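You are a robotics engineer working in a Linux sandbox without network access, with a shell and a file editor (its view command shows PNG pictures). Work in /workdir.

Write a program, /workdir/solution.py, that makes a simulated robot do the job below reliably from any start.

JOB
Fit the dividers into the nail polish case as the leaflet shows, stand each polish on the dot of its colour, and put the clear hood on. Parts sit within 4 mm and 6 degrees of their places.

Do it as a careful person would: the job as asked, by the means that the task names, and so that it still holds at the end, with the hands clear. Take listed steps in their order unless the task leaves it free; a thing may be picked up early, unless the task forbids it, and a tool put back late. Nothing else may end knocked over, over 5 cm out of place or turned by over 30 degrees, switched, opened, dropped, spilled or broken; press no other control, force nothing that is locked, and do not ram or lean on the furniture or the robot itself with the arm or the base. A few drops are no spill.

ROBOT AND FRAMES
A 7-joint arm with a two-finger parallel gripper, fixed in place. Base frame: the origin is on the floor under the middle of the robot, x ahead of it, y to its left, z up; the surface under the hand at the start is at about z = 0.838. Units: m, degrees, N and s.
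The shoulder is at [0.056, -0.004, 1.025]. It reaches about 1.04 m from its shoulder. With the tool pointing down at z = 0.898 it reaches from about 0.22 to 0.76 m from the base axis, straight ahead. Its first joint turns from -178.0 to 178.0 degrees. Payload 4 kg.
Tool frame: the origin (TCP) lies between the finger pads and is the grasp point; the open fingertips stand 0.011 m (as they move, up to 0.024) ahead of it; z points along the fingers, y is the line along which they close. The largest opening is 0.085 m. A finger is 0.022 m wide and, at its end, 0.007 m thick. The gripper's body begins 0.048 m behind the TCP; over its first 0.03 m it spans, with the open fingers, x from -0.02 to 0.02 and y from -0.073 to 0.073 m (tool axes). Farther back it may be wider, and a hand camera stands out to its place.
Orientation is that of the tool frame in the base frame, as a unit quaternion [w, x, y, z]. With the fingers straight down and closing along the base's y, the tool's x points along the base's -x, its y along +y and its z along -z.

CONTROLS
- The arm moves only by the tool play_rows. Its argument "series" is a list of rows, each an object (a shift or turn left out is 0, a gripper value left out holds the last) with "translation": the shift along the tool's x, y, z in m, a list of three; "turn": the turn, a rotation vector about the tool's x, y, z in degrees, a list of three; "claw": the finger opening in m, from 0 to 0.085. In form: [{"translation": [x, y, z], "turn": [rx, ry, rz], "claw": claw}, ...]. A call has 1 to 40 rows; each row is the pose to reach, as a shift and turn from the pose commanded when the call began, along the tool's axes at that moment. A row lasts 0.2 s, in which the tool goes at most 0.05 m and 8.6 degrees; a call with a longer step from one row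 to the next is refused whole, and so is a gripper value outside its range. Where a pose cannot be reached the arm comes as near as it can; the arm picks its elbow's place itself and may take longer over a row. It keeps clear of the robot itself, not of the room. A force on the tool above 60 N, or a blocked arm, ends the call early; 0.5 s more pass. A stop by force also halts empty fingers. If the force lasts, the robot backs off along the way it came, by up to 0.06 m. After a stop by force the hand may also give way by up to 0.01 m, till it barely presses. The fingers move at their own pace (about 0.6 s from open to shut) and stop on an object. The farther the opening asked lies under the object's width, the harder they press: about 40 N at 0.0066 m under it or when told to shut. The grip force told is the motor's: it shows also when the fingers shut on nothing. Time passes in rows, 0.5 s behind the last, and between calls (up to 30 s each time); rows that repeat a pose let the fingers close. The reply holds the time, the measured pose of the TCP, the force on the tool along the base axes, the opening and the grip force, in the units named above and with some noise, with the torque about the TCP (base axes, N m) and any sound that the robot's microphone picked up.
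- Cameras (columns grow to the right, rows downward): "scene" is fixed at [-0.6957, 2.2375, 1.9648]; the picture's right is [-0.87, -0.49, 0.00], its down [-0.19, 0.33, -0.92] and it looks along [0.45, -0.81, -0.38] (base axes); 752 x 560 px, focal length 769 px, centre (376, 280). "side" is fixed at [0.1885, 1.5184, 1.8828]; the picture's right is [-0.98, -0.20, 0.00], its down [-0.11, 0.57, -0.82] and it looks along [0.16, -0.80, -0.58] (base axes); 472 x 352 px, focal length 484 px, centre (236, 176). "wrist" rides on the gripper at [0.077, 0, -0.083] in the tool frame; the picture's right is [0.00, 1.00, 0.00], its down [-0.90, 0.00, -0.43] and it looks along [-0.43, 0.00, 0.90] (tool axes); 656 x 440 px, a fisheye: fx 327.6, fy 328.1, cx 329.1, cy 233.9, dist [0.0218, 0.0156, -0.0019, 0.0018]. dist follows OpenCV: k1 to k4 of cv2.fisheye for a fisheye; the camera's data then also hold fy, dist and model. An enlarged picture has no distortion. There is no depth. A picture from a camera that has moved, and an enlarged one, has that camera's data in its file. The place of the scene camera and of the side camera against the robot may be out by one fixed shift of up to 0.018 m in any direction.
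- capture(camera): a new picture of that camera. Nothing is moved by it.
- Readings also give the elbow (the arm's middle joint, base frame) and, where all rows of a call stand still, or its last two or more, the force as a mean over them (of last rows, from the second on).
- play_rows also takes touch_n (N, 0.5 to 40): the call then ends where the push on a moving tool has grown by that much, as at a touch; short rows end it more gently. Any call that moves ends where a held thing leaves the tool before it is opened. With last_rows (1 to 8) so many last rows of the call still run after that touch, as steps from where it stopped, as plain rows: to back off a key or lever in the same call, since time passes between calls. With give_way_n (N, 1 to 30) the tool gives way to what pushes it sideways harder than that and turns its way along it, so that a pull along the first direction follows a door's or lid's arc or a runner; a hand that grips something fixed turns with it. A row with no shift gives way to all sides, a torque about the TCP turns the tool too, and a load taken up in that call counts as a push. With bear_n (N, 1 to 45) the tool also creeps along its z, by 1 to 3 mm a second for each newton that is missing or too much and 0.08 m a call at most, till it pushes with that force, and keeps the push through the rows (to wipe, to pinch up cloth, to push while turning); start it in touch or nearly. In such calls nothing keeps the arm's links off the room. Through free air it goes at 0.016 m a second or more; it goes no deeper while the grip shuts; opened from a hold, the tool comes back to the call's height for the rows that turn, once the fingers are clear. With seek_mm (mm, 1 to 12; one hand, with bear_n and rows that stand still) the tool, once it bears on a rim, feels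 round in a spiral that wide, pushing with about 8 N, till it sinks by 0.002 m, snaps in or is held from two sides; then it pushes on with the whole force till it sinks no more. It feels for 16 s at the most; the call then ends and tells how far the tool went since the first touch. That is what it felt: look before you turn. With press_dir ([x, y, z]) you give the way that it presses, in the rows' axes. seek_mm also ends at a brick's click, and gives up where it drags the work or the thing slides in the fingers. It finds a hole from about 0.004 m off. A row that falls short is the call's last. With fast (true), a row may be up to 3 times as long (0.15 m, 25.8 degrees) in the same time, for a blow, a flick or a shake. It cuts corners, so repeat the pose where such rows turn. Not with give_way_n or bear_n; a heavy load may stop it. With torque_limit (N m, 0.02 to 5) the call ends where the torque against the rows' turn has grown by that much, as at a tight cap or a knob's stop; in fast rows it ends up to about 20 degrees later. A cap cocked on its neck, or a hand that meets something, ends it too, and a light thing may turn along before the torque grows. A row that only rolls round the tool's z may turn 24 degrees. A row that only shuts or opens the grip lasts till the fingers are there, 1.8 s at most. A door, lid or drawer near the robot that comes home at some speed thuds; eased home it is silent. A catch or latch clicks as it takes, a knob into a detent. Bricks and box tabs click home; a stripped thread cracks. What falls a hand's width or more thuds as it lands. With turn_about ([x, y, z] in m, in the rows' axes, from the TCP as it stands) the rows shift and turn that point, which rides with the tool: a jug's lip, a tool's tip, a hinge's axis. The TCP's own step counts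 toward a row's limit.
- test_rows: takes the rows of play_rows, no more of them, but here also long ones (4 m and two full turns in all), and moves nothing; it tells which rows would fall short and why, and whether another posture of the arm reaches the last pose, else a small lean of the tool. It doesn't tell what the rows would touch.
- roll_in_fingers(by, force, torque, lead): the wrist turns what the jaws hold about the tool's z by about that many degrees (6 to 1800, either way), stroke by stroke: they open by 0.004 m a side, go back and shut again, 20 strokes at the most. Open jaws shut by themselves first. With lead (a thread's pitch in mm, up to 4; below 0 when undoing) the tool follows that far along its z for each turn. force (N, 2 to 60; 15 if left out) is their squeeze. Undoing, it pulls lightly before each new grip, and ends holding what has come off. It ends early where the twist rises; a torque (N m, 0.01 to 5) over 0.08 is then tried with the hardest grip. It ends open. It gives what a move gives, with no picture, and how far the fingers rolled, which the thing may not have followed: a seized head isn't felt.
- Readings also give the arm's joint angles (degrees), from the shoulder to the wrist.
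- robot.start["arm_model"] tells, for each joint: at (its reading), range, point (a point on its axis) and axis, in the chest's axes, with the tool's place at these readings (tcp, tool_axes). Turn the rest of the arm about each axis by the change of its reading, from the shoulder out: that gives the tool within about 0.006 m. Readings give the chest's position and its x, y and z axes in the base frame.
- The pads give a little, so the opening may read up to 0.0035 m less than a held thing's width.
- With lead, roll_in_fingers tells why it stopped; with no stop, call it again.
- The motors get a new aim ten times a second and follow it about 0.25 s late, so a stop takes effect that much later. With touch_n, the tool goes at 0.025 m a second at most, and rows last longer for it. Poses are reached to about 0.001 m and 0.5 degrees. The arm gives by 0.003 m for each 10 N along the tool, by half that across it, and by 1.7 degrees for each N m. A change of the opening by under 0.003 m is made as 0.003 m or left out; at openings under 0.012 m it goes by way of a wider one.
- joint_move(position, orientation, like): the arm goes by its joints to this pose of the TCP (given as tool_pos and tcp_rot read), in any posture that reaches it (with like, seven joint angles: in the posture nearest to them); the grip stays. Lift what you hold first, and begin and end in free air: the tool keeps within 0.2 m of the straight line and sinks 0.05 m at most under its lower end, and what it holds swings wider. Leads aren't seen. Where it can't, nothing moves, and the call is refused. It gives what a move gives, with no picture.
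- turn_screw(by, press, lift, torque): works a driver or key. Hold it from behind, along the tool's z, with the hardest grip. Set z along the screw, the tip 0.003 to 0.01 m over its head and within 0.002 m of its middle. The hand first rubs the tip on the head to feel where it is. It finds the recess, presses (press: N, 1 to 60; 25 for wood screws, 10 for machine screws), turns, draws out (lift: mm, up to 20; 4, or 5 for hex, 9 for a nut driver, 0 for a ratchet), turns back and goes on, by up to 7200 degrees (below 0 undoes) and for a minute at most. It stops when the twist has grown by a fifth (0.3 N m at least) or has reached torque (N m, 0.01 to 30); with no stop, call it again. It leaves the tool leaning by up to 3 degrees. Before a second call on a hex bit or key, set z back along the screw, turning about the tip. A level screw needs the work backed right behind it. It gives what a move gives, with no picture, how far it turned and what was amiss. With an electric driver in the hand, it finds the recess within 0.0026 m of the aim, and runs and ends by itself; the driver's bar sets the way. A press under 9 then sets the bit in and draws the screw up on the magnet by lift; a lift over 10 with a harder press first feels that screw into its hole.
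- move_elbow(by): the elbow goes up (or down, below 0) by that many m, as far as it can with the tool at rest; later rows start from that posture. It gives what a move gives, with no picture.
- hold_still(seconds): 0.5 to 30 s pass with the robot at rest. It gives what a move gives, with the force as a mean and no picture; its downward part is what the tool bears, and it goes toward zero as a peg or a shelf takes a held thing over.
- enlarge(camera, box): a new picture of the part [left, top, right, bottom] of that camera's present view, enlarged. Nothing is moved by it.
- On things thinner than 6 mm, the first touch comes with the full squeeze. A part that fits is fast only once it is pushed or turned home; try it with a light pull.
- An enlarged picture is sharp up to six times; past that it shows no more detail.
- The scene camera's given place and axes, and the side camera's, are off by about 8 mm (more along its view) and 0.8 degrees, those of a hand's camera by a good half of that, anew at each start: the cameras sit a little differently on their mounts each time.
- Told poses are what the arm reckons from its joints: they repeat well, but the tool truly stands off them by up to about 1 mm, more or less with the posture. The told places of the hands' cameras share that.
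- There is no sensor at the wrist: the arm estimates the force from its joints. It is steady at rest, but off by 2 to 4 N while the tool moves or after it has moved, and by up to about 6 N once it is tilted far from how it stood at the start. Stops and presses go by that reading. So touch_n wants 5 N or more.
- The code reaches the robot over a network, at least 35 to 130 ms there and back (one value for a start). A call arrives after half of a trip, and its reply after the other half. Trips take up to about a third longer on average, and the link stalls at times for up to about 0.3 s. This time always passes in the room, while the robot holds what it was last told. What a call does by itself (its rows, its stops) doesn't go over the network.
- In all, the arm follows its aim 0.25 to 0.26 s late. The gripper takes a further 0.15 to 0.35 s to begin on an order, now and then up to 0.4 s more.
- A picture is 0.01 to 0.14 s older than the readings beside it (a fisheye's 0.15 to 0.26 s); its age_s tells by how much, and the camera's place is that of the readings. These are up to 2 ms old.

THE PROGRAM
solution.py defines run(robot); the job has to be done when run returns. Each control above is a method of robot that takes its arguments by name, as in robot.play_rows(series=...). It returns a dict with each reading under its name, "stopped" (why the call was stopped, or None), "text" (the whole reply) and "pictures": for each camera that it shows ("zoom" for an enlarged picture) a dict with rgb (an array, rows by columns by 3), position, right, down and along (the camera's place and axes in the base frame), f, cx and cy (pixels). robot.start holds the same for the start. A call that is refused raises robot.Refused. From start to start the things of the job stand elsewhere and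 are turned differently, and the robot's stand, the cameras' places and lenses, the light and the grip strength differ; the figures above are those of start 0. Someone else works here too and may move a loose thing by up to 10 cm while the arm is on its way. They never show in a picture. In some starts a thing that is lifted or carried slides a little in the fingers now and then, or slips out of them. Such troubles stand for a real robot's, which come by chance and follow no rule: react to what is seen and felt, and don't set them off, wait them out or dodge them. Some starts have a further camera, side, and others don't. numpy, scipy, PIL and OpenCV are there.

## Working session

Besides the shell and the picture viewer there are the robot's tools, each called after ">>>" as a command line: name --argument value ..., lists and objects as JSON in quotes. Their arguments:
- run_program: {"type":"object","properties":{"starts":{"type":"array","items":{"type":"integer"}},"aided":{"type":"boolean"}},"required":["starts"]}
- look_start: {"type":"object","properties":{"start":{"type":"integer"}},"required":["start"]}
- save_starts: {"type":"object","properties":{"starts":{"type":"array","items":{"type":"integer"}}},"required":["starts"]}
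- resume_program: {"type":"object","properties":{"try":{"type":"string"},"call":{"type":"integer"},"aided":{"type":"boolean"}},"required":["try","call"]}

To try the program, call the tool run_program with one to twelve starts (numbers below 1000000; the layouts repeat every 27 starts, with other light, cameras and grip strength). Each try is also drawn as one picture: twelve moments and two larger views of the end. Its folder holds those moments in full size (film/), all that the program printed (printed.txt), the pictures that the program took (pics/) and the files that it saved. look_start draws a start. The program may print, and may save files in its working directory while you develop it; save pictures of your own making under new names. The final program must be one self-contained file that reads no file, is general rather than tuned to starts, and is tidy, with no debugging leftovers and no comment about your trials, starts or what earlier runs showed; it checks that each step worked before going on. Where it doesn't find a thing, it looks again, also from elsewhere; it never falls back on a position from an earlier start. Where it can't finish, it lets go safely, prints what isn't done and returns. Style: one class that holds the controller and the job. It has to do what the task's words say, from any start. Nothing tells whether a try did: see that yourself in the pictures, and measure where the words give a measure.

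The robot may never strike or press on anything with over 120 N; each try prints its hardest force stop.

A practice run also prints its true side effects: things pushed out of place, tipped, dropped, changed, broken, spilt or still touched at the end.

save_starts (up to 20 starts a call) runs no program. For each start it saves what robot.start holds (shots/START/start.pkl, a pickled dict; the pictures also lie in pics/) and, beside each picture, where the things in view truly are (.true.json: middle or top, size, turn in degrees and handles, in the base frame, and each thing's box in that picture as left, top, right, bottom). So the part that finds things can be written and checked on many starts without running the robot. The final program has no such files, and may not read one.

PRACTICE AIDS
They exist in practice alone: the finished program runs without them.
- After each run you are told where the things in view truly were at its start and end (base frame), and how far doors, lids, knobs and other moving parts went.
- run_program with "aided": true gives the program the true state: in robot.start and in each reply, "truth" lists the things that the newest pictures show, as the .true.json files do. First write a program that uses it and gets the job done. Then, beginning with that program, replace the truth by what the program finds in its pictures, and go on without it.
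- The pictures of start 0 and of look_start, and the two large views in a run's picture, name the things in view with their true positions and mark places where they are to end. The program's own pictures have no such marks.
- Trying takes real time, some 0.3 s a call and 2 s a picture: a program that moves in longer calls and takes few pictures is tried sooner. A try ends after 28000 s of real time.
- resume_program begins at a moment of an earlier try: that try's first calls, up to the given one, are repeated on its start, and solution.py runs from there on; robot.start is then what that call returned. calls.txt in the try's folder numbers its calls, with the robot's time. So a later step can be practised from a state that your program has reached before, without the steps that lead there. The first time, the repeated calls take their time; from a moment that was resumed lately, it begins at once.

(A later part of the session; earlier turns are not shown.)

```bash
cd /workdir && cat src/a_head.py
```

```text
"""Assemble the nail polish case: dividers, nine polishes, hood."""
from contextlib import suppress
from itertools import product
from types import SimpleNamespace as Record

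import cv2
import numpy as np
from scipy import ndimage
from scipy.optimize import least_squares
from scipy.spatial.transform import Rotation

# Measures in m. Heights of parts count from their own foot.
COUNTER = 0.838
BOARD = COUNTER + 0.008
FLOOR = COUNTER + 0.012
WALL = 0.034
BASE = np.array([0.078, 0.069])
RIM = np.array([0.0707, 0.0616])
PITCH = np.array([0.046, 0.040])
DOT = 0.012
PLATE, BEVEL = 0.004, 0.001
LENGTH = {'grey': 0.1312, 'brown': 0.1132}
SLOT = {'grey': 0.023, 'brown': 0.020}
HOOD = np.array([0.0755, 0.0665, 0.0787])
KNOB, KNOB_TOP = 0.012, 0.104
BODY = np.array([[0.0, 0.014], [0.001, 0.0149], [0.029, 0.0149], [0.031, 0.0136], [0.036, 0.008]])
CAP = np.array([[0.037, 0.0082], [0.0705, 0.0076], [0.072, 0.006]])

# The leaflet's order, with each dot's place in the case's own axes.
DOTS = {'teal': (1, 1), 'blue': (0, 1), 'purple': (-1, 1),
        'green': (1, 0), 'white': (0, 0), 'pink': (-1, 0),
        'yellow': (1, -1), 'orange': (0, -1), 'red': (-1, -1)}
# A colour's range of hue, how softly that ends, and the saturations at which it is full and gone again.
PAINT = {'teal': (165, 192, 10, 0.33, 2), 'blue': (215, 240, 10, 0.40, 2), 'purple': (262, 292, 10, 0.40, 2),
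         'green': (95, 145, 12, 0.36, 2), 'pink': (308, 343, 8, 0.18, 0.62), 'yellow': (51, 66, 4, 0.38, 2),
         'orange': (20, 34, 4, 0.52, 2), 'red': (348, 371, 7, 0.52, 2), 'wood': (37, 48, 4, 0.20, 0.8),
         'brown': (8, 30, 5, 0.30, 2), 'brass': (44, 58, 4, 0.48, 2)}

UP = np.array([0.0, 0.0, 1.0])
MIDDLE = WALL / 2 * UP
CAMERA = np.array([0.077, 0.0, -0.083])
CAMERA_AXES = np.array([[0.0, -0.9028, -0.43], [1.0, 0.0, 0.0], [0.0, -0.43, 0.9028]])
OPEN = 0.085
RECENT_LAYERS = {}


# ------------------------------------------------------------------ geometry

def unit(v):
    return v / np.maximum(np.linalg.norm(v, axis=-1, keepdims=True), 1e-12)


def ramp(x, low, high):
    return np.clip((x - low) / (high - low), 0.0, 1.0)


def wrap(angle, period=2 * np.pi):
    return (angle + period / 2) % period - period / 2


def spin(vector):
    return cv2.Rodrigues(np.asarray(vector, float))[0]


def turn_of(axes):
    return Rotation.from_matrix(axes).as_rotvec()


def heading(angle):
    return np.array([np.cos(angle), np.sin(angle), 0.0])


def azimuth(v):
    return np.arctan2(v[1], v[0])


def level(point, z):
    return np.array([point[0], point[1], z])


def pose(place, axes):
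    matrix = np.eye(4)
    matrix[:3, :3], matrix[:3, 3] = axes, place
    return matrix


def flat_pose(x, y, z, yaw):
    return pose([x, y, z], spin(yaw * UP))


def shifted(frame, shift):
    return pose(frame[:3, 3] + shift, frame[:3, :3])


def nudged(frame, change):
    """The frame shifted along, and turned about, its own axes."""
    return frame @ pose(change[:3], spin(change[3:6]))


def change_between(frame, other):
    change = np.linalg.inv(frame) @ other
    return np.concatenate([change[:3, 3], turn_of(change[:3, :3])])


def carry(frame, points):
    return points @ frame[:3, :3].T + frame[:3, 3]


def tilt_of(frame):
    return np.degrees(np.arccos(np.clip(frame[2, 2], -1, 1)))


def along(axis):
    """Axes whose z is the given direction."""
    x = unit(np.cross(axis, UP)) if abs(axis[2]) < 0.9 else unit(np.cross([0.0, 1.0, 0.0], axis))
    return np.column_stack([x, np.cross(axis, x), axis])


def hand_axes(yaw, lean=0.0):
    """Fingers down, the tool's x along yaw, the fingers leaning that way by lean."""
    return spin(yaw * UP) @ np.diag([1.0, -1.0, -1.0]) @ spin([0.0, lean, 0.0])


def reach_of_tips(opening):
    """How far the fingertips stand ahead of the TCP."""
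    return 0.024 - 0.93 * (0.0571 - np.sqrt(0.0571 ** 2 - (opening / 2 - 0.005) ** 2))


def corners(xs, ys, zs):
    return np.array([[x, y, z] for x in xs for y in ys for z in zs])


def finger_hulls(opening):
    """The fingers and their links as convex point sets in the tool's axes."""
    y, tip = opening / 2, reach_of_tips(opening)
    knee = 0.062 + 0.011 * opening / OPEN
    hulls = [np.vstack([corners((-0.011, 0.011), (y, y + 0.0075), (tip,)),
                        corners((-0.011, 0.011), (y, y + 0.013), (tip - 0.018, tip - 0.038))]),
             np.vstack([corners((-0.018, 0.018), (y, y + 0.029), (tip - 0.038,)),
                        corners((-0.02, 0.02), (0.004, knee), (-0.062, -0.078))])]
    return hulls + [hull * [1, -1, 1] for hull in hulls]


# ------------------------------------------------------------------ pictures

def project(view, points):
    local = (points - view.place) @ view.axes
    x, y, z = local[..., 0], local[..., 1], local[..., 2]
    if view.dist is None:
        scale = 1 / np.maximum(z, 1e-3)
    else:
        radius = np.maximum(np.hypot(x, y), 1e-9)
        angle = np.arctan2(radius, z)
        scale = angle * np.polyval([*view.dist[::-1], 1.0], np.minimum(angle, 1.4) ** 2) / radius
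    return np.stack([view.fx * x * scale + view.cx, view.fy * y * scale + view.cy], -1)


def sample(image, pixels):
    """The image's values at these pixels, 0 outside it."""
    flat = np.clip(pixels.reshape(-1, 2), -9, 9999).astype(np.float32)
    grid = np.vstack([flat, np.zeros((1024 - len(flat) % 1024, 2), np.float32)]).reshape(-1, 1024, 2)
    values = cv2.remap(np.asarray(image, np.float32), grid, None, cv2.INTER_LINEAR)
    return values.reshape(-1, *image.shape[2:])[:len(flat)].reshape(*pixels.shape[:-1], *image.shape[2:])


def blur(image, sigma):
    return cv2.GaussianBlur(image, (0, 0), sigma)


def aim(view, mount):
    """Set the view's place and axes from the told ones and the camera's error on its mount."""
    true = nudged(view.told, mount)
    view.place, view.axes = true[:3, 3], true[:3, :3]
    view.tool = view.told @ np.linalg.inv(pose(CAMERA, CAMERA_AXES))


def read_view(picture, mount, balance, opening):
    left, _, right = np.linalg.svd(np.column_stack([picture[k] for k in ('right', 'down', 'along')]))
    fisheye = picture.get('model') == 'fisheye'
    view = Record(told=pose(picture['position'], left @ right), fx=picture['f'],
                  fy=picture.get('fy', picture['f']), cx=picture['cx'] - 0.3 * fisheye,
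                  cy=picture['cy'] - 0.4 * fisheye, dist=np.array(picture['dist']) if fisheye else None,
                  rgb=picture['rgb'], balance=np.float32(balance), token=object(),
                  ground=np.zeros(picture['rgb'].shape[:2], bool))
    aim(view, mount)
    clear = np.ones(view.rgb.shape[:2], np.uint8)
    for hull in finger_hulls(opening) + [corners((-0.021, 0.021), (-0.043, 0.043), (-0.048, -0.078))]:
        dense = (hull[:, None, None] + np.linspace(0, 1, 5)[:, None] * (hull - hull[:, None])[:, :, None])
        pixels = np.clip(project(view, carry(view.tool, dense.reshape(-1, 3))), -2e4, 2e4)
        cv2.fillConvexPoly(clear, cv2.convexHull(pixels.round().astype(np.int32)), 0)
    margin = 2 * int(0.012 * view.fx) + 1
    view.clear = cv2.erode(clear, np.ones((margin, margin), np.uint8))
    return view


def speckle(view):
    """Where an enlarged picture shows the counter's grain, whose edges run every way."""
    millimetre = np.clip(view.fx * 1e-3 * max(-view.axes[2, 2], 0.5) / (view.place[2] - COUNTER), 1.3, 12)
    smooth = blur(layer(view, 'edges')[..., 0], 0.5 * millimetre)
    slopes = np.stack([cv2.Sobel(smooth, -1, 1, 0), cv2.Sobel(smooth, -1, 0, 1)]) * millimetre / 8
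    dx, dy = slopes / (np.hypot(*slopes) + 0.02)
    xx, xy, yy = (blur(square, 1.5 * millimetre) for square in (dx * dx, dx * dy, dy * dy))
    return ramp(blur(xx + yy - np.hypot(xx - yy, 2 * xy), millimetre), 0.06, 0.2)


def hsv_of(view):
    return cv2.split(cv2.cvtColor(blur(view.rgb * view.balance, 0.8), cv2.COLOR_RGB2HSV))


def log_of(view):
    return np.log(blur(view.rgb * view.balance, 0.7) + 0.1)


def draw_layer(view, name):
    if name == 'edges':
        red, green, blue = cv2.split(log_of(view))
        return cv2.merge([(red + green + blue) / 3, 2 * (red - green), 2 * (green - blue)])
    if name == 'tint':
        return np.clip(log_of(view) @ np.float32([2.5, -5, 2.5]), -0.45, 0.35)
    if name == 'ground':
        return speckle(view) if view.dist is None else view.ground
    hue, saturation, value = hsv_of(view)
    if name == 'slate':
        bluish = ramp(blur(log_of(view) @ np.float32([-1, 0, 1]), 1.2), 0.05, 0.09)
        return layer(view, 'grey') * ramp(value, 0.4, 0.6) * (0.4 + 0.6 * bluish)
    if name == 'light':
        return np.log(value + 0.1)
    if name == 'dark':
        return ramp(value, 0.75, 0.4) * ramp(saturation, 0.45, 0.3)
    if name in ('white', 'grey'):
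        return (ramp(saturation, 0.24, 0.14) * ramp(log_of(view) @ np.float32([0.5, 0.5, -1]), 0.16, 0.07)
                * (ramp(value, 0.4, 0.7) if name == 'white' else ramp(value, 1.35, 1.15)) * (1 - layer(view, 'ground')))
    low, high, soft, full, gone = PAINT[name]
    return (ramp(abs(wrap(hue - (low + high) / 2, 360)) - (high - low) / 2, soft, 0) * ramp(value, 0.05, 0.12)
            * ramp(saturation, 0.6 * full, full) * ramp(saturation, gone, gone - 0.12))


def layer(view, name):
    """A picture of how much each pixel looks like the named colour or kind of surface."""
    key = view.token, name
    image = RECENT_LAYERS.pop(key) if key in RECENT_LAYERS else np.asarray(draw_layer(view, name), np.float32)
    RECENT_LAYERS[key] = image
    while sum(kept.nbytes for kept in RECENT_LAYERS.values()) > 55e6:
        del RECENT_LAYERS[next(iter(RECENT_LAYERS))]
    return image


def plan_grid(low, high, step):
    xs, ys = np.arange(low[0], high[0], step), np.arange(low[1], high[1], step)
    return np.stack([*np.meshgrid(xs, ys), np.zeros((len(ys), len(xs)))], -1).astype(np.float32)


def plan_map(views, name, grid, z):
    """A layer seen from above on the plane at z, as a mean over the views."""
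    total, weight = np.zeros(grid.shape[:-1], np.float32), 0.3
    for view in views:
        pixels = project(view, grid + z * UP)
        clear = sample(view.clear, pixels)
        total, weight = total + clear * sample(layer(view, name), pixels), weight + clear
    return (total / weight).astype(np.float32)


def peaks(score, count, apart):
    rows, columns = np.nonzero(score == ndimage.maximum_filter(score, apart))
    order = np.argsort(-score[rows, columns])[:count]
    return list(zip(rows[order], columns[order]))


def scan(views, pattern, centre, reach, yaws, count, step=0.002):
    """The best (score, x, y, yaw) of a pattern of (layer, z, points, weight) near the centre."""
    half = int(max(np.linalg.norm(points, axis=1).max() for _, _, points, _ in pattern) / step) + 2
    grid = plan_grid(centre[:2] - reach - half * step, centre[:2] + reach + half * step, step)
    maps = {key: blur(plan_map(views, key[0], grid, key[1]), 0.7) for key in {part[:2] for part in pattern}}
    rows, columns = grid.shape[0] - 2 * half, grid.shape[1] - 2 * half
    best, best_yaw = np.full((rows, columns), -9, np.float32), np.zeros((rows, columns))
    for yaw in yaws:
        score = np.zeros((rows, columns), np.float32)
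        for name, z, points, weight in pattern:
            for i, j in np.round(points @ spin(yaw * UP)[:2, :2].T / step).astype(int) + half:
                score += maps[name, z][j:j + rows, i:i + columns] * np.float32(weight / len(points))
        best_yaw[score > best] = yaw
        best = np.maximum(best, score)
    return [(float(best[j, i]), *grid[j + half, i + half, :2].astype(float), best_yaw[j, i])
            for j, i in peaks(best, count, int(0.03 / step))]
```

```bash
cd /workdir && cat src/b_fit.py
```

```text
# ------------------------------------------------------------------ outlines
# An outline gives, for a camera at `eye` in the thing's own axes, points on the thing's edges,
# the tangent at each (half the stretch that the point stands for) and the way out of the thing.

def line(start, end, out, spacing=0.008):
    start, end = np.array(start, float), np.array(end, float)
    count = max(1, round(np.linalg.norm(end - start) / spacing))
    points = start + (np.arange(count)[:, None] + 0.5) / count * (end - start)
    return np.hstack([points, np.tile((end - start) / count * 0.45, (count, 1)), np.tile(out, (count, 1))])


def ring(centre, radius, count):
    out = np.array([heading(a) for a in np.arange(count) * 2 * np.pi / count])
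    return np.hstack([centre + radius * out, np.cross(UP, out) * radius * 1.6 / count, out])


def frame_lines(half, z, inset=0.004, sign=1):
    (a, b), (c, d) = half, half - inset
    return np.vstack([line([-c, s * b, z], [c, s * b, z], [0, s * sign, 0]) for s in (-1, 1)]
                     + [line([s * a, -d, z], [s * a, d, z], [s * sign, 0, 0]) for s in (-1, 1)])


def box_edges(low, high, eye, creases=True, spacing=0.008):
    """The edges of a box that the eye sees: its silhouette and, if asked, those inside it."""
    found = []
    for k in range(3):
        i, j = (k + 1) % 3, (k + 2) % 3
        for si, sj in ((-1, -1), (-1, 1), (1, -1), (1, 1)):
            start, out = np.array(low, float), np.zeros(3)
            start[i], start[j] = (low, high)[si > 0][i], (low, high)[sj > 0][j]
            out[i], out[j] = si, sj
            faces = int(si * (eye[i] - start[i]) > 0) + int(sj * (eye[j] - start[j]) > 0)
            if faces == 1 or (faces == 2 and creases):
                end = start.copy()
                end[k] = high[k]
                found.append(line(start, end, out, spacing))
    return np.vstack(found)


def behind(points, eye, z):
    """Where the lines from the eye to the points cross the height z."""
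    return points[:, :2] + (eye[:2] - points[:, :2]) * (z - points[:, 2:3]) / (eye[2] - points[:, 2:3])


def dots_outline(eye, colours=DOTS):
    edges = np.vstack([ring(level(PITCH * DOTS[colour], 0.0), DOT, 16) for colour in colours])
    return edges[np.all(abs(behind(edges[:, :3], eye, WALL)) < RIM - 0.008, axis=1)]


def case_outline(eye):
    base = box_edges(level(-BASE, -0.012), level(BASE, 0.0), eye, creases=False)
    base = base[np.any(abs(behind(base[:, :3], eye, WALL)) > RIM + 0.002, axis=1)]
    return np.vstack([frame_lines(RIM, WALL), frame_lines(RIM - PLATE, WALL, sign=-1), base])


def divider_outline(eye, kind):
    half, slot = LENGTH[kind] / 2, SLOT[kind]
    edges = box_edges([-half, -PLATE / 2, 0.0], [half, PLATE / 2, WALL], eye, spacing=0.005)
    open_side = WALL if kind == 'grey' else 0.0
    edges = edges[(abs(abs(edges[:, 0]) - slot) > 0.0045) | (abs(edges[:, 2] - open_side) > 1e-4)]
    near = np.sign(eye[1]) * PLATE / 2
    cuts = [line([x, near, WALL / 2], [x, near, open_side], [-side, 0, 0], 0.006)
            for side in (-1, 1) for x in (side * 0.0026 - slot, side * 0.0026 + slot)]
    if kind == 'grey':
        cuts += [line([x, -PLATE / 2, WALL], [x, PLATE / 2, WALL], [-side, 0, 0])
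                 for side in (-1, 1) for x in (side * 0.0028 - slot, side * 0.0028 + slot)]
    return np.vstack([edges] + cuts)


def divider_ends(eye, kind):
    """The short edges, with their bevels, that an eye in the divider's own plane sees."""
    half, low = LENGTH[kind] / 2, WALL - BEVEL
    marks = [(half + BEVEL, BEVEL), (half + BEVEL, low), (half, WALL), (-half, WALL)]
    if kind == 'grey':
        marks += [(slot + x, z) for slot in (-SLOT[kind], SLOT[kind]) for x, z in ((0.0036, WALL), (-0.0026, low), (-0.0036, WALL))]
    return np.array([[np.sign(eye[0]) * x, 0, z, 0, 0.0013, 0, 1, 0, 0] for x, z in marks])


def hood_outline(eye):
    return box_edges(level(-HOOD, 0.0), HOOD, eye, creases=False, spacing=0.012)


def turned_outline(eye, profile, spacing=0.006):
    """The silhouette of a convex turned part, given as rows of height and radius."""
    ray = unit(profile[:, 0].mean() * UP - eye)
    side = unit(np.cross(UP, ray) + [1e-9, 0.0, 0.0])
    ahead = np.cross(ray, side)
    angles = (np.arange(16) + 0.5) * np.pi / 8
    out = np.cos(angles)[:, None] * side + np.sin(angles)[:, None] * ahead
    rim = profile[np.argmax(out[:, 2:] * profile[:, 0] + np.hypot(out[:, :1], out[:, 1:2]) * profile[:, 1], 1)]
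    parts = [np.hstack([rim[:, :1] * UP + rim[:, 1:] * unit(out * [1, 1, 0]), np.cross(ray, out) * 0.0012, out])]
    first, last = profile[profile[:, 1] > 0.9 * profile[:, 1].max()][[0, -1], 0]
    for height in np.arange(first + 0.003, last - 0.002, spacing / max(ahead[2], 0.2)):
        radius = np.interp(height, *profile.T)
        parts += [np.hstack([height * UP + s * radius * side, ahead * 0.002, s * side])[None] for s in (-1, 1)]
    return np.vstack(parts)


def covered(points, eye, profile, margin):
    """Whether the eye sees the points within a turned part's silhouette."""
    rays = unit(points - eye)
    heights = np.linspace(profile[0, 0], profile[-1, 0], 12)
    crossings = eye + rays[:, None] * ((heights - eye[2]) / np.where(abs(rays[:, 2:]) < 1e-6, 1e-6, rays[:, 2:]))[..., None]
    return np.any(np.hypot(crossings[..., 0], crossings[..., 1]) < np.interp(heights, *profile.T) + margin, 1)


def polish_outline(eye):
    body, cap = turned_outline(eye, BODY), turned_outline(eye, CAP)
    return np.vstack([body[~covered(body[:, :3], eye, CAP, 0.002)], cap[~covered(cap[:, :3], eye, BODY, 0.002)]])


def collar_outline(eye):
    """The two edges of the gold ring under a bottle's cap, on the side that faces the eye."""
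    edges = np.vstack([ring(height * UP, 0.0084, 24) for height in (0.037, 0.040)])
    facing = edges[:, 6:] @ unit(eye - 0.038 * UP) > 0.7 * np.hypot(*unit(eye - 0.038 * UP)[:2])
    return edges[facing & (unit(eye - 0.038 * UP)[2] > -0.5)]


def knob_outline(eye):
    return turned_outline(eye, np.array([[KNOB_TOP - 0.018, KNOB], [KNOB_TOP - 0.002, KNOB], [KNOB_TOP, KNOB - 0.002]]))


# ------------------------------------------------------------------ fitting

def eye_of(view, frame):
    return (view.place - frame[:3, 3]) @ frame[:3, :3]


def edge_probe(view, frame, outline):
    """The outline's points that the view shows, with their pixels, tangents and outward normals."""
    edges = outline(eye_of(view, frame))
    pixels, ahead, outside = project(view, carry(frame, np.stack(
        [edges[:, :3], edges[:, :3] + edges[:, 3:6], edges[:, :3] + 0.001 * edges[:, 6:]])))
    tangents = ahead - pixels
    normals = unit(tangents[:, ::-1] * [1, -1])
    normals *= np.where(np.sum(normals * (outside - pixels), 1) < 0, -1, 1)[:, None]
    seen = (sample(view.clear, pixels) > 0.99) & (np.linalg.norm(tangents, axis=1) > 0.7)
    return edges[seen, :3], pixels[seen], tangents[seen], normals[seen]


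def edge_strength(view, name, pixels, tangents, normals, span):
    """How strong an edge crosses each normal, pixel by pixel from -span to span."""
    steps = np.arange(-span - 1, span + 2)
    spots = (pixels[:, None, None] + steps[:, None, None] * normals[:, None, None]
             + np.linspace(-1, 1, 5)[:, None] * tangents[:, None, None])
    values = sample(layer(view, name), spots).mean(2)
    drop = values[:, :-2] - values[:, 2:]
    strength = np.linalg.norm(drop, axis=2) if drop.ndim == 3 else np.maximum(drop, 0)
    return strength * (sample(view.clear, spots[:, :, 2]) > 0.99)[:, 1:-1]


def nearest_edges(strength, expected, window):
    """The offset and strength of the best edge near each expected offset."""
    span, rows = strength.shape[1] // 2, np.arange(len(strength))
    offsets = np.arange(-span, span + 1)
    crest = np.zeros_like(strength)
    crest[:, 1:-1] = strength[:, 1:-1] * (strength[:, 1:-1] >= np.maximum(strength[:, :-2], strength[:, 2:]))
    near = np.exp(-0.5 * ((offsets - expected[:, None]) / np.reshape(window, (-1, 1))) ** 2)
    k = np.clip(np.argmax(np.sqrt(crest) * near, 1), 1, 2 * span - 1)
    before, top, after = strength[rows, k - 1], crest[rows, k], strength[rows, k + 1]
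    return k - span + np.clip(0.5 * (before - after) / np.minimum(before - 2 * top + after, -1e-6), -1, 1), top


def fit(views, frame, cues, spread, pivot=None, rounds=3):
    """Fit a thing's pose to its edges. cues: (outline, layer, weight); spread: the doubt about the
    pose, three shifts in mm and three turns in degrees, in its own axes or the pivot's. Gives the
    pose and, from 0 to 1, how well its edges are borne out."""
    offset_of_pivot = np.eye(4) if pivot is None else np.linalg.inv(frame) @ pivot

    def changed(by):
        return nudged(frame @ offset_of_pivot, by) @ np.linalg.inv(offset_of_pivot)

    spread = np.array(spread, float) * np.repeat([1e-3, np.pi / 180], 3)
    random, total, support = np.random.default_rng(0), np.zeros(6), 0.0
    for stage in range(rounds):
        reach = 0.3 ** stage
        rows = []
        for view in views:
            for outline, name, weight in cues:
                points, pixels, tangents, normals = edge_probe(view, frame, outline)
                if not len(points):
                    continue
                moved = np.stack([carry(changed(1e-4 * way), points) for way in np.eye(6)])
                slope = np.sum((project(view, moved) - pixels) * normals, 2).T * spread * 1e4
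                scale = view.fx * 1e-3 / np.linalg.norm(carry(frame, points) - view.place, axis=1)
                rows.append((view, name, pixels, tangents, normals, slope, scale, np.full(len(points), weight)))
        if not rows:
            return frame, 0.0
        slope, scale, weight = (np.concatenate([row[k] for row in rows]) for k in (5, 6, 7))
        span = int(np.clip(2.5 * reach * np.linalg.norm(slope, axis=1).max(), 8, 120))
        strength = np.vstack([edge_strength(*row[:5], span) for row in rows])
        typical = max(np.median(strength.max(1)), 0.04)
        merit = (strength / (strength + typical) * weight[:, None]).astype(np.float32)

        change, index = np.zeros(6), np.arange(len(slope))
        for width in reach * np.array([1.0, 0.5, 0.25, 0.1])[stage:]:
            smooth = ndimage.gaussian_filter1d(merit, max(0.7, 0.15 * width * np.median(np.linalg.norm(slope, axis=1))))
            trials = change + width * random.standard_normal((1200, 6)) * random.uniform(0, 1.3, (1200, 1))
            at = np.clip(np.round(trials @ slope.T).astype(int) + span, 0, 2 * span)
            change = trials[np.argmax(smooth[index, at].sum(1) / weight.sum() - 0.004 * ((total + trials) ** 2).sum(1))]

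        window = np.maximum(1.2, 0.5 * scale)
        for _ in range(4):
            offset, top = nearest_edges(strength, slope @ change, window)
            sure = top / (top + 0.5 * typical)
            trust = weight * sure / (1 + ((offset - slope @ change) / (0.6 * window)) ** 2) ** 2 / window ** 2
            change = np.linalg.solve(slope.T * trust @ slope + np.eye(6), slope.T @ (trust * offset) - total)
        borne = ramp(abs(offset - slope @ change), 1.6 * window, 0.8 * window) * ramp(top, 0.02, 0.08)
        support = float(np.sum(weight * borne) / (weight.sum() + 5))
        frame, total = changed(change * spread), total + change
    return frame, support


def contrast(views, frame, outline, name, depth=0.003):
    """How much more of a layer lies just inside the outline than just outside it."""
    inside, outside, count = 0.0, 0.0, 8.0
    for view in views:
        edges = outline(eye_of(view, frame))
        pixels = project(view, carry(frame, edges[:, :3] + np.reshape([-depth, depth], (2, 1, 1)) * unit(edges[:, 6:])))
        seen = sample(view.clear, pixels).min(0)
        values = sample(layer(view, name), pixels) * seen
        inside, outside, count = inside + values[0].sum(), outside + values[1].sum(), count + seen.sum()
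    return float((inside - outside) / count)


def calibrate(views, case, mount):
    """Fit the camera's error on its mount, and the case's pose, to the dots in several views."""
    state = np.concatenate([mount, case[:3, 3], [azimuth(case[:3, 0])]])
    for window in (6.0, 3.0, 1.5):
        marks = []
        for view in views:
            aim(view, state[:6])
            guess = find_case([view], case[:3, 3], 0.05)[0][1] if window > 5 else flat_pose(*state[6:])
            seen, support = fit([view], guess, [(dots_outline, 'light', 1.0)],
                                np.array([1, 1, 1, 0.15, 0.15, 0.4]) * window, rounds=2)
            points, pixels, tangents, normals = edge_probe(view, seen, dots_outline)
            if support > 0.5:
                offset, _ = nearest_edges(edge_strength(view, 'light', pixels, tangents, normals, 6), 0 * pixels[:, 0], 1.5)
                marks.append((view, points, pixels + offset[:, None] * normals, normals))

        def misfit(trial):
            errors = [trial[:3] / 0.004, trial[3:6] / 0.007, [(trial[8] - FLOOR) / 0.00005]]
            for mark_view, mark_points, mark_pixels, mark_normals in marks:
                aim(mark_view, trial[:6])
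                error = np.sum((project(mark_view, carry(flat_pose(*trial[6:]), mark_points)) - mark_pixels) * mark_normals, 1)
                errors.append(error / (1 + (error / (2 * window)) ** 2) ** 0.25)
            return np.concatenate(errors)

        if len(marks) < 4:
            return None
        result = least_squares(misfit, state, x_scale=1e-3)
        state = result.x
    return (state[:6], flat_pose(*state[6:])) if np.median(abs(result.fun)) < 1.0 else None
```

```bash
cd /workdir && cat src/d_room.py src/e_arm.py
```

```text
# ------------------------------------------------------------------ free space

def foot_points(view, z):
    """Where each pixel's ray meets the plane at z."""
    rows, columns = view.clear.shape
    x, y = np.meshgrid((np.arange(columns) - view.cx) / view.fx, (np.arange(rows) - view.cy) / view.fy)
    depth = np.ones_like(x)
    if view.dist is not None:
        angle = radius = np.maximum(np.hypot(x, y), 1e-9)
        for _ in range(4):
            angle = radius / np.polyval([*view.dist[::-1], 1.0], angle ** 2)
        depth = radius / np.tan(angle)
    rays = np.stack([x, y, depth], -1) @ view.axes.T
    return view.place[:2] + rays[..., :2] * (z - view.place[2]) / np.minimum(rays[..., 2:], -1e-3)


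def counter_grid(row, step):
    return carry(row, plan_grid((-0.66, -0.36), (0.66, 0.3), step)).astype(np.float32) * np.float32([1, 1, 0])


def grid_index(grid, points):
    steps = (np.array([grid[0, -1], grid[-1, 0]]) - grid[0, 0]) / (np.array(grid.shape[1::-1])[:, None] - 1)
    return (points[..., :2] - grid[0, 0, :2]) @ np.linalg.inv(steps[:, :2])


def grid_lookup(image, grid, points):
    return sample(image, grid_index(grid, points))


def tidied(mask, operation, size):
    return cv2.morphologyEx(mask.astype(np.uint8), operation, np.ones((size, size), np.uint8)) > 0


def mark_ground(views, row):
    """Mark where each view shows the bare counter: there its grain agrees with that in another view."""
    grid = counter_grid(row, 0.0015)
    grains = []
    for view in views:
        pixels = project(view, grid + COUNTER * UP)
        flat = sample(blur(layer(view, 'edges')[..., 0], view.fx / 700), pixels)
        grain = blur(flat, 0.7) - blur(flat, 2.5)
        grain /= np.sqrt(blur(grain * grain, 2.0)) + 0.004
        dx, dy = cv2.Sobel(grain, -1, 1, 0), cv2.Sobel(grain, -1, 0, 1)
        xx, xy, yy = blur(dx * dx, 3.0), blur(dx * dy, 3.0), blur(dy * dy, 3.0)
        grains.append(grain * (np.hypot(xx - yy, 2 * xy) < 0.85 * (xx + yy)) * (sample(view.clear, pixels) > 0.99))
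    for view, grain in zip(views, grains):
        match = np.zeros_like(grain)
        for other, other_grain in zip(views, grains):
            if np.linalg.norm(view.place - other.place) > 0.03:
                match = np.maximum(match, blur(grain * other_grain, 3.0))
        bare = tidied(tidied(match > 0.4, cv2.MORPH_OPEN, 7), cv2.MORPH_CLOSE, 7)
        plain = ramp(hsv_of(view)[1], 0.35, 0.25)
        view.ground, view.token = grid_lookup(bare, grid, foot_points(view, COUNTER)) * plain > 0.5, object()


def kind_of(name):
    return name.split()[0]


def solids(name):
    """A thing as boxes (low, high, 0) and rounded rods (end, end, radius) in its own axes."""
    kind = kind_of(name)
    if kind in DOTS:
        return [(0.011 * UP, 0.021 * UP, 0.0155), (0.035 * UP, 0.066 * UP, 0.0085)]
    if kind in LENGTH:
        half = np.array([LENGTH[kind], PLATE]) / 2
        return [(level(-half, 0.0), level(half, WALL), 0)]
    if kind == 'hood':
        return [(level(-HOOD, 0.0), HOOD, 0), (HOOD[2] * UP, (KNOB_TOP - 0.008) * UP, KNOB + 0.001)]
    if kind == 'rack':
        return [(np.array([x - 0.005, -0.008, 0.0]), np.array([x + 0.005, 0.008, 0.012]), 0) for x in (-0.04, 0.04)]
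    if kind == 'bump':
        return [(np.array([-0.011, -0.004, 0.0]), np.array([0.011, 0.004, 0.003]), 0)]
    inner = RIM - PLATE
    walls = [(-RIM, [-inner[0], RIM[1]]), ([inner[0], -RIM[1]], RIM), (-RIM, [RIM[0], -inner[1]]), ([-RIM[0], inner[1]], RIM)]
    return [(level(-BASE, -0.012), level(BASE, 0.0), 0)] + [(level(a, 0.0), level(b, WALL), 0) for a, b in walls]


def distance_to(name, frame, points):
    local, gaps = carry(np.linalg.inv(frame), points), []
    for low, high, radius in solids(name):
        beyond = np.maximum(low - local, local - high)
        gaps.append(np.linalg.norm(np.maximum(beyond, 0), axis=-1) + np.minimum(beyond.max(-1), 0) - radius)
    return np.min(gaps, 0)


def bounds(name, margin=0.0):
    parts = solids(name)
    low, high = np.min([a - r for a, _, r in parts], 0), np.max([b + r for _, b, r in parts], 0)
    return corners(*zip(low - margin, high + margin))


def hidden(view, things):
    """The view without the parts of it that these things cover."""
    clear = view.clear.copy()
    for name, frame in things.items():
        for low, high, radius in solids(name):
            pixels = project(view, carry(frame, corners(*zip(low - radius - 0.001, high + radius + 0.001))))
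            cv2.fillConvexPoly(clear, cv2.convexHull(np.clip(pixels, -2e4, 2e4).astype(np.int32)), 0)
    return Record(**{**vars(view), 'clear': clear})


def thing_balls(name):
    """A thing as balls (x, y, z, radius) in its own axes."""
    balls = []
    for low, high, radius in solids(name):
        spans = [np.linspace(a, b, 1 + int((b - a) / 0.03) + (b - a > 0.005)) if radius else
                 np.linspace(a + 0.002, b - 0.002, 1 + int((b - a) / 0.025)) for a, b in zip(low, high)]
        balls += [[*point, radius or 0.002] for point in corners(*spans)]
    return np.array(balls)


def hand_balls(opening):
    """The gripper, its camera and the wrist as balls (x, y, z, radius) in the tool's axes."""
    y, tip = opening / 2, reach_of_tips(opening)
    pivot = np.array([0.007, y + 0.0255, tip - 0.051, 0.008])
    knee = np.array([0.008, 0.0555 + 0.08 * opening, -0.064 - 0.28 * opening, 0.009])
    quarter = [[0.0095, y + 0.0015, tip - 0.0015, 0.0015], [0.0095, y + 0.006, tip - 0.0015, 0.0015],
               *([0.006, y + 0.003 + back / 7, tip - back, 0.005] for back in np.arange(0.006, 0.04, 0.008)),
               [0.005, y + 0.013, tip - 0.043, 0.008], [0.012, y + 0.007, tip - 0.046, 0.008],
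               pivot, (pivot + knee) / 2, knee, [0.012, 0.02, -0.072, 0.014]]
    middle = [[0, 0.014, -0.098, 0.03], [0.082, 0.008, -0.094, 0.024], [0.062, 0.024, -0.165, 0.027]]
    single = [[0.05, 0, -0.112, 0.02], [-0.043, 0, -0.107, 0.023],
              *([0, 0, -back, 0.045] for back in (0.135, 0.17, 0.21, 0.26, 0.31))]
    return np.vstack([np.array(quarter) * [i, j, 1, 1] for i in (-1, 1) for j in (-1, 1)]
                     + [np.array(middle) * [1, j, 1, 1] for j in (-1, 1)] + [single])


def new_room(row):
    """An unexplored map of the space over the counter. Its near side and its top count as free."""
    step = 0.006
    grid = counter_grid(row, step)
    heights = COUNTER + step * np.arange(2, 54)
    back = (grid - row[:3, 3]) @ row[:3, 1]
    near = (back < -0.19) | (np.linalg.norm(grid[..., :2] - SHOULDER[:2], axis=-1) < 0.36)
    return Record(row=row, step=step, grid=grid, heights=heights, free=near | (back < 0.17) & (heights[:, None, None] > 1.125),
                  wall=back > 0.17, counter=np.zeros(near.shape, bool), board=np.zeros(near.shape, bool), gaps=None, fixed={})


def carve(room, views, things):
    """Free the space through which the views see the counter, a board or a thing of the job."""
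    grid = room.grid
    boards = plan_map(views, 'wood', grid, BOARD) > 0.35
    for name, frame in things.items():
        if abs(frame[2, 3] - BOARD) < 0.002 and tilt_of(frame) < 5:
            boards |= distance_to(name, frame, grid + (BOARD + 0.015) * UP) < 0.008
    room.board |= tidied(tidied(tidied(boards, cv2.MORPH_OPEN, 3), cv2.MORPH_CLOSE, 9), cv2.MORPH_OPEN, 9)
    for view in views:
        room.counter |= sample(layer(view, 'ground'), project(view, grid + COUNTER * UP)) > 0.5
        lowest = np.where(layer(view, 'ground') > 0.5, COUNTER, 9).astype(np.float32)
        lowest[(layer(view, 'wood') > 0.25) & (grid_lookup(room.board, grid, foot_points(view, BOARD)) > 0.5)] = COUNTER
        for name, frame in things.items():
            box = carry(frame, bounds(name))
            inside = np.zeros(lowest.shape, np.uint8)
            cv2.fillConvexPoly(inside, cv2.convexHull(np.clip(project(view, box), -2e4, 2e4).astype(np.int32)), 1)
            inside = (inside > 0) & (layer(view, name) > 0.5 if name in DOTS else True)
            lowest[inside] = np.minimum(lowest[inside], box[:, 2].max())
        lowest[view.clear < 0.5] = 9
        lowest = cv2.morphologyEx(lowest, cv2.MORPH_OPEN, np.ones((5, 5), np.uint8))
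        for k, z in enumerate(room.heights):
            room.free[k] |= sample(9 - lowest, project(view, grid + z * UP)) > 9 - z
    room.free[room.heights < 0.96] |= room.board
    for name, frame in things.items():
        spot = np.linalg.norm(grid[..., :2] - frame[:2, 3], axis=-1) < 0.14
        points = grid[spot] + room.heights[:, None, None] * UP
        local, box = carry(np.linalg.inv(frame), points), bounds(name, 0.02)
        room.free[:, spot] |= (distance_to(name, frame, points) < 0.014 if name in DOTS or tilt_of(frame) > 5
                               else np.all((local > box[0]) & (local < box[-1] + UP), -1))
    solid = np.array([tidied(~free, cv2.MORPH_OPEN, 3 if z > COUNTER + 0.04 else 1) for z, free in zip(room.heights, room.free)])
    for k in np.nonzero(room.heights > 1.03)[0]:
        solid[k] &= tidied(solid[k - 1], cv2.MORPH_DILATE, 1 + 2 * (k % 2)) | room.wall
    labels, _ = ndimage.label(solid)
    solid &= (np.bincount(labels.ravel()) > 60)[labels]
    room.gaps = room.step * (ndimage.distance_transform_edt(~solid) - ndimage.distance_transform_edt(solid)).astype(np.float32)


def room_at(room, things, tools, balls):
    """For each pose, the room that its balls have. Surfaces that are known well count as farther off than they are."""
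    points = np.swapaxes(tools[:, :3, :3] @ balls[:, :3].T + tools[:, :3, 3:], 1, 2)
    radii = np.broadcast_to(balls[:, 3], points.shape[:2])
    gap = 5 * (points[..., 2] - radii - COUNTER)
    if room is not None:
        index = [(points[..., 2] - room.heights[0]) / room.step, *np.moveaxis(grid_index(room.grid, points), -1, 0)[::-1]]
        gap = np.minimum(gap - 5 * (BOARD - COUNTER) * (grid_lookup(room.board, room.grid, points) > 0.3),
                         ndimage.map_coordinates(room.gaps, index, order=1, mode='nearest') - radii)
        things = {**room.fixed, **things}
    for name, frame in things.items():
        close = np.linalg.norm(points - frame[:3, 3], axis=-1) < (0.14 if name in DOTS else 0.2)
        gap[close] = np.minimum(gap[close], 1.7 * (distance_to(name, frame, points[close]) - radii[close]))
    return gap.min(1)


def free_spots(room, things, frame, name, count):
    """Shifts that bring a thing to the barest stretches of the counter within easy reach, the nearer the better."""
    bare = tidied(room.counter, cv2.MORPH_CLOSE, 7) & ~room.board & np.all(room.gaps[:12] > 0, 0)
    for other, place in things.items():
        hull = grid_index(room.grid, carry(place, bounds(other)))
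        bare = cv2.fillConvexPoly(bare.astype(np.uint8), cv2.convexHull(hull.round().astype(np.int32)), 0) > 0
    margins = ndimage.distance_transform_edt(np.pad(bare, 1))[1:-1, 1:-1] * room.step
    spots = room.grid[::2, ::2]
    foot = carry(frame, corners(*np.linspace(bounds(name)[0], bounds(name)[-1], 4).T)) - frame[:3, 3]
    margin = grid_lookup(margins, room.grid, spots[:, :, None] + foot).min(-1)
    merit = (np.minimum(margin, 0.07) - 0.3 * np.maximum(abs(np.linalg.norm((spots - SHOULDER)[..., :2], axis=-1) - 0.47) - 0.08, 0)
             - 0.05 * np.linalg.norm((spots - frame[:3, 3])[..., :2], axis=-1))
    merit[margin < 0.015] = -1
    return [level(spots[j, i] - frame[:3, 3], 0.0) for j, i in peaks(merit, count, 7) if merit[j, i] > -1]


# ------------------------------------------------------------------ the arm

SHOULDER = np.array([0.06, 0.0, 1.025])
UPPER_ARM, FOREARM, HAND = 0.421, 0.3145, 0.3095


def joints_for(tools):
    """The joint angles, in degrees, that reach a pose, or each of several, with the elbow up."""
    x, y, z = (tools[..., :3, 3] - HAND * tools[..., :3, 2] - SHOULDER).T
    bend = np.arccos(np.clip((x * x + y * y + z * z - UPPER_ARM ** 2 - FOREARM ** 2) / (2 * UPPER_ARM * FOREARM), -1, 1))
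    lift = np.arctan2(np.hypot(x, y), z) - np.arctan2(FOREARM * np.sin(bend), UPPER_ARM + FOREARM * np.cos(bend))
    forearm = Rotation.from_euler('ZY', np.stack([np.arctan2(y, x), lift + bend], -1))
    rest = forearm.inv().as_matrix() @ tools[..., :3, :3]
    return np.degrees([np.arctan2(y, x), lift, 0 * x, bend, -np.arctan2(rest[..., 1, 2], rest[..., 0, 2]),
                       np.arccos(np.clip(rest[..., 2, 2], -1, 1)), -np.arctan2(-rest[..., 2, 1], rest[..., 2, 0])])


def slack(tools):
    """How many degrees the nearest joint keeps from an awkward angle; below 0 the pose is out of reach."""
    first, _, _, elbow, roll, wrist, twist = joints_for(tools)
    return np.min([150 - abs(first), elbow - 16, 140 - elbow, 120 - abs(roll), wrist - 14, 113 - wrist, 160 - abs(twist)], 0)


def straight(start, end, step=0.04, turn=7.0):
    change = turn_of(start[:3, :3].T @ end[:3, :3])
    shift = end[:3, 3] - start[:3, 3]
    count = int(max(np.linalg.norm(shift) / step, np.degrees(np.linalg.norm(change)) / turn)) + 1
    return [pose(start[:3, 3] + part * shift, start[:3, :3] @ spin(part * change))
            for part in np.arange(1, count + 1) / count]


def swung(start, end, step=0.04):
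    """Poses round the arm's base from start to end, on which the last joint never has to wrap."""
    def terms(tool):
        offset = tool[:3, 3] - SHOULDER
        return np.array([azimuth(offset), np.hypot(*offset[:2]), offset[2], joints_for(tool)[6],
                         *(tool[:3, 2] @ spin(azimuth(offset) * UP))])

    first, last = terms(start), terms(end)
    marks = [start]
    for part in np.arange(1, 60) / 60:
        angle, radius, height, twist, *way = first + part * (last - first)
        tool = pose(SHOULDER + radius * heading(angle) + height * UP, spin(angle * UP) @ along(unit(np.array(way))))
        marks.append(nudged(tool, [0, 0, 0, 0, 0, np.radians(joints_for(tool)[6] - twist)]))
    marks.append(end)
    effort = np.cumsum([max(np.linalg.norm(b[:3, 3] - a[:3, 3]) / step,
                            np.degrees(np.linalg.norm(turn_of(a[:3, :3].T @ b[:3, :3]))) / 7.0)
                        for a, b in zip(marks, marks[1:])])
    count = int(effort[-1]) + 1
    poses = []
    for at in np.interp(np.arange(1, count + 1) / count * effort[-1], [0, *effort], np.arange(61))[:-1]:
        a, b = marks[int(at)], marks[int(at) + 1]
        poses.append(pose(a[:3, 3] + at % 1 * (b[:3, 3] - a[:3, 3]),
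                          a[:3, :3] @ spin(at % 1 * turn_of(a[:3, :3].T @ b[:3, :3]))))
    return poses + [end]


def eye_pose(place, yaw, lean):
    """The tool's pose that puts the camera at a place; yaw counts from the arm's own direction."""
    axes = hand_axes(azimuth(place - SHOULDER) + np.radians(yaw), np.radians(lean))
    return pose(place - axes @ CAMERA, axes)
```

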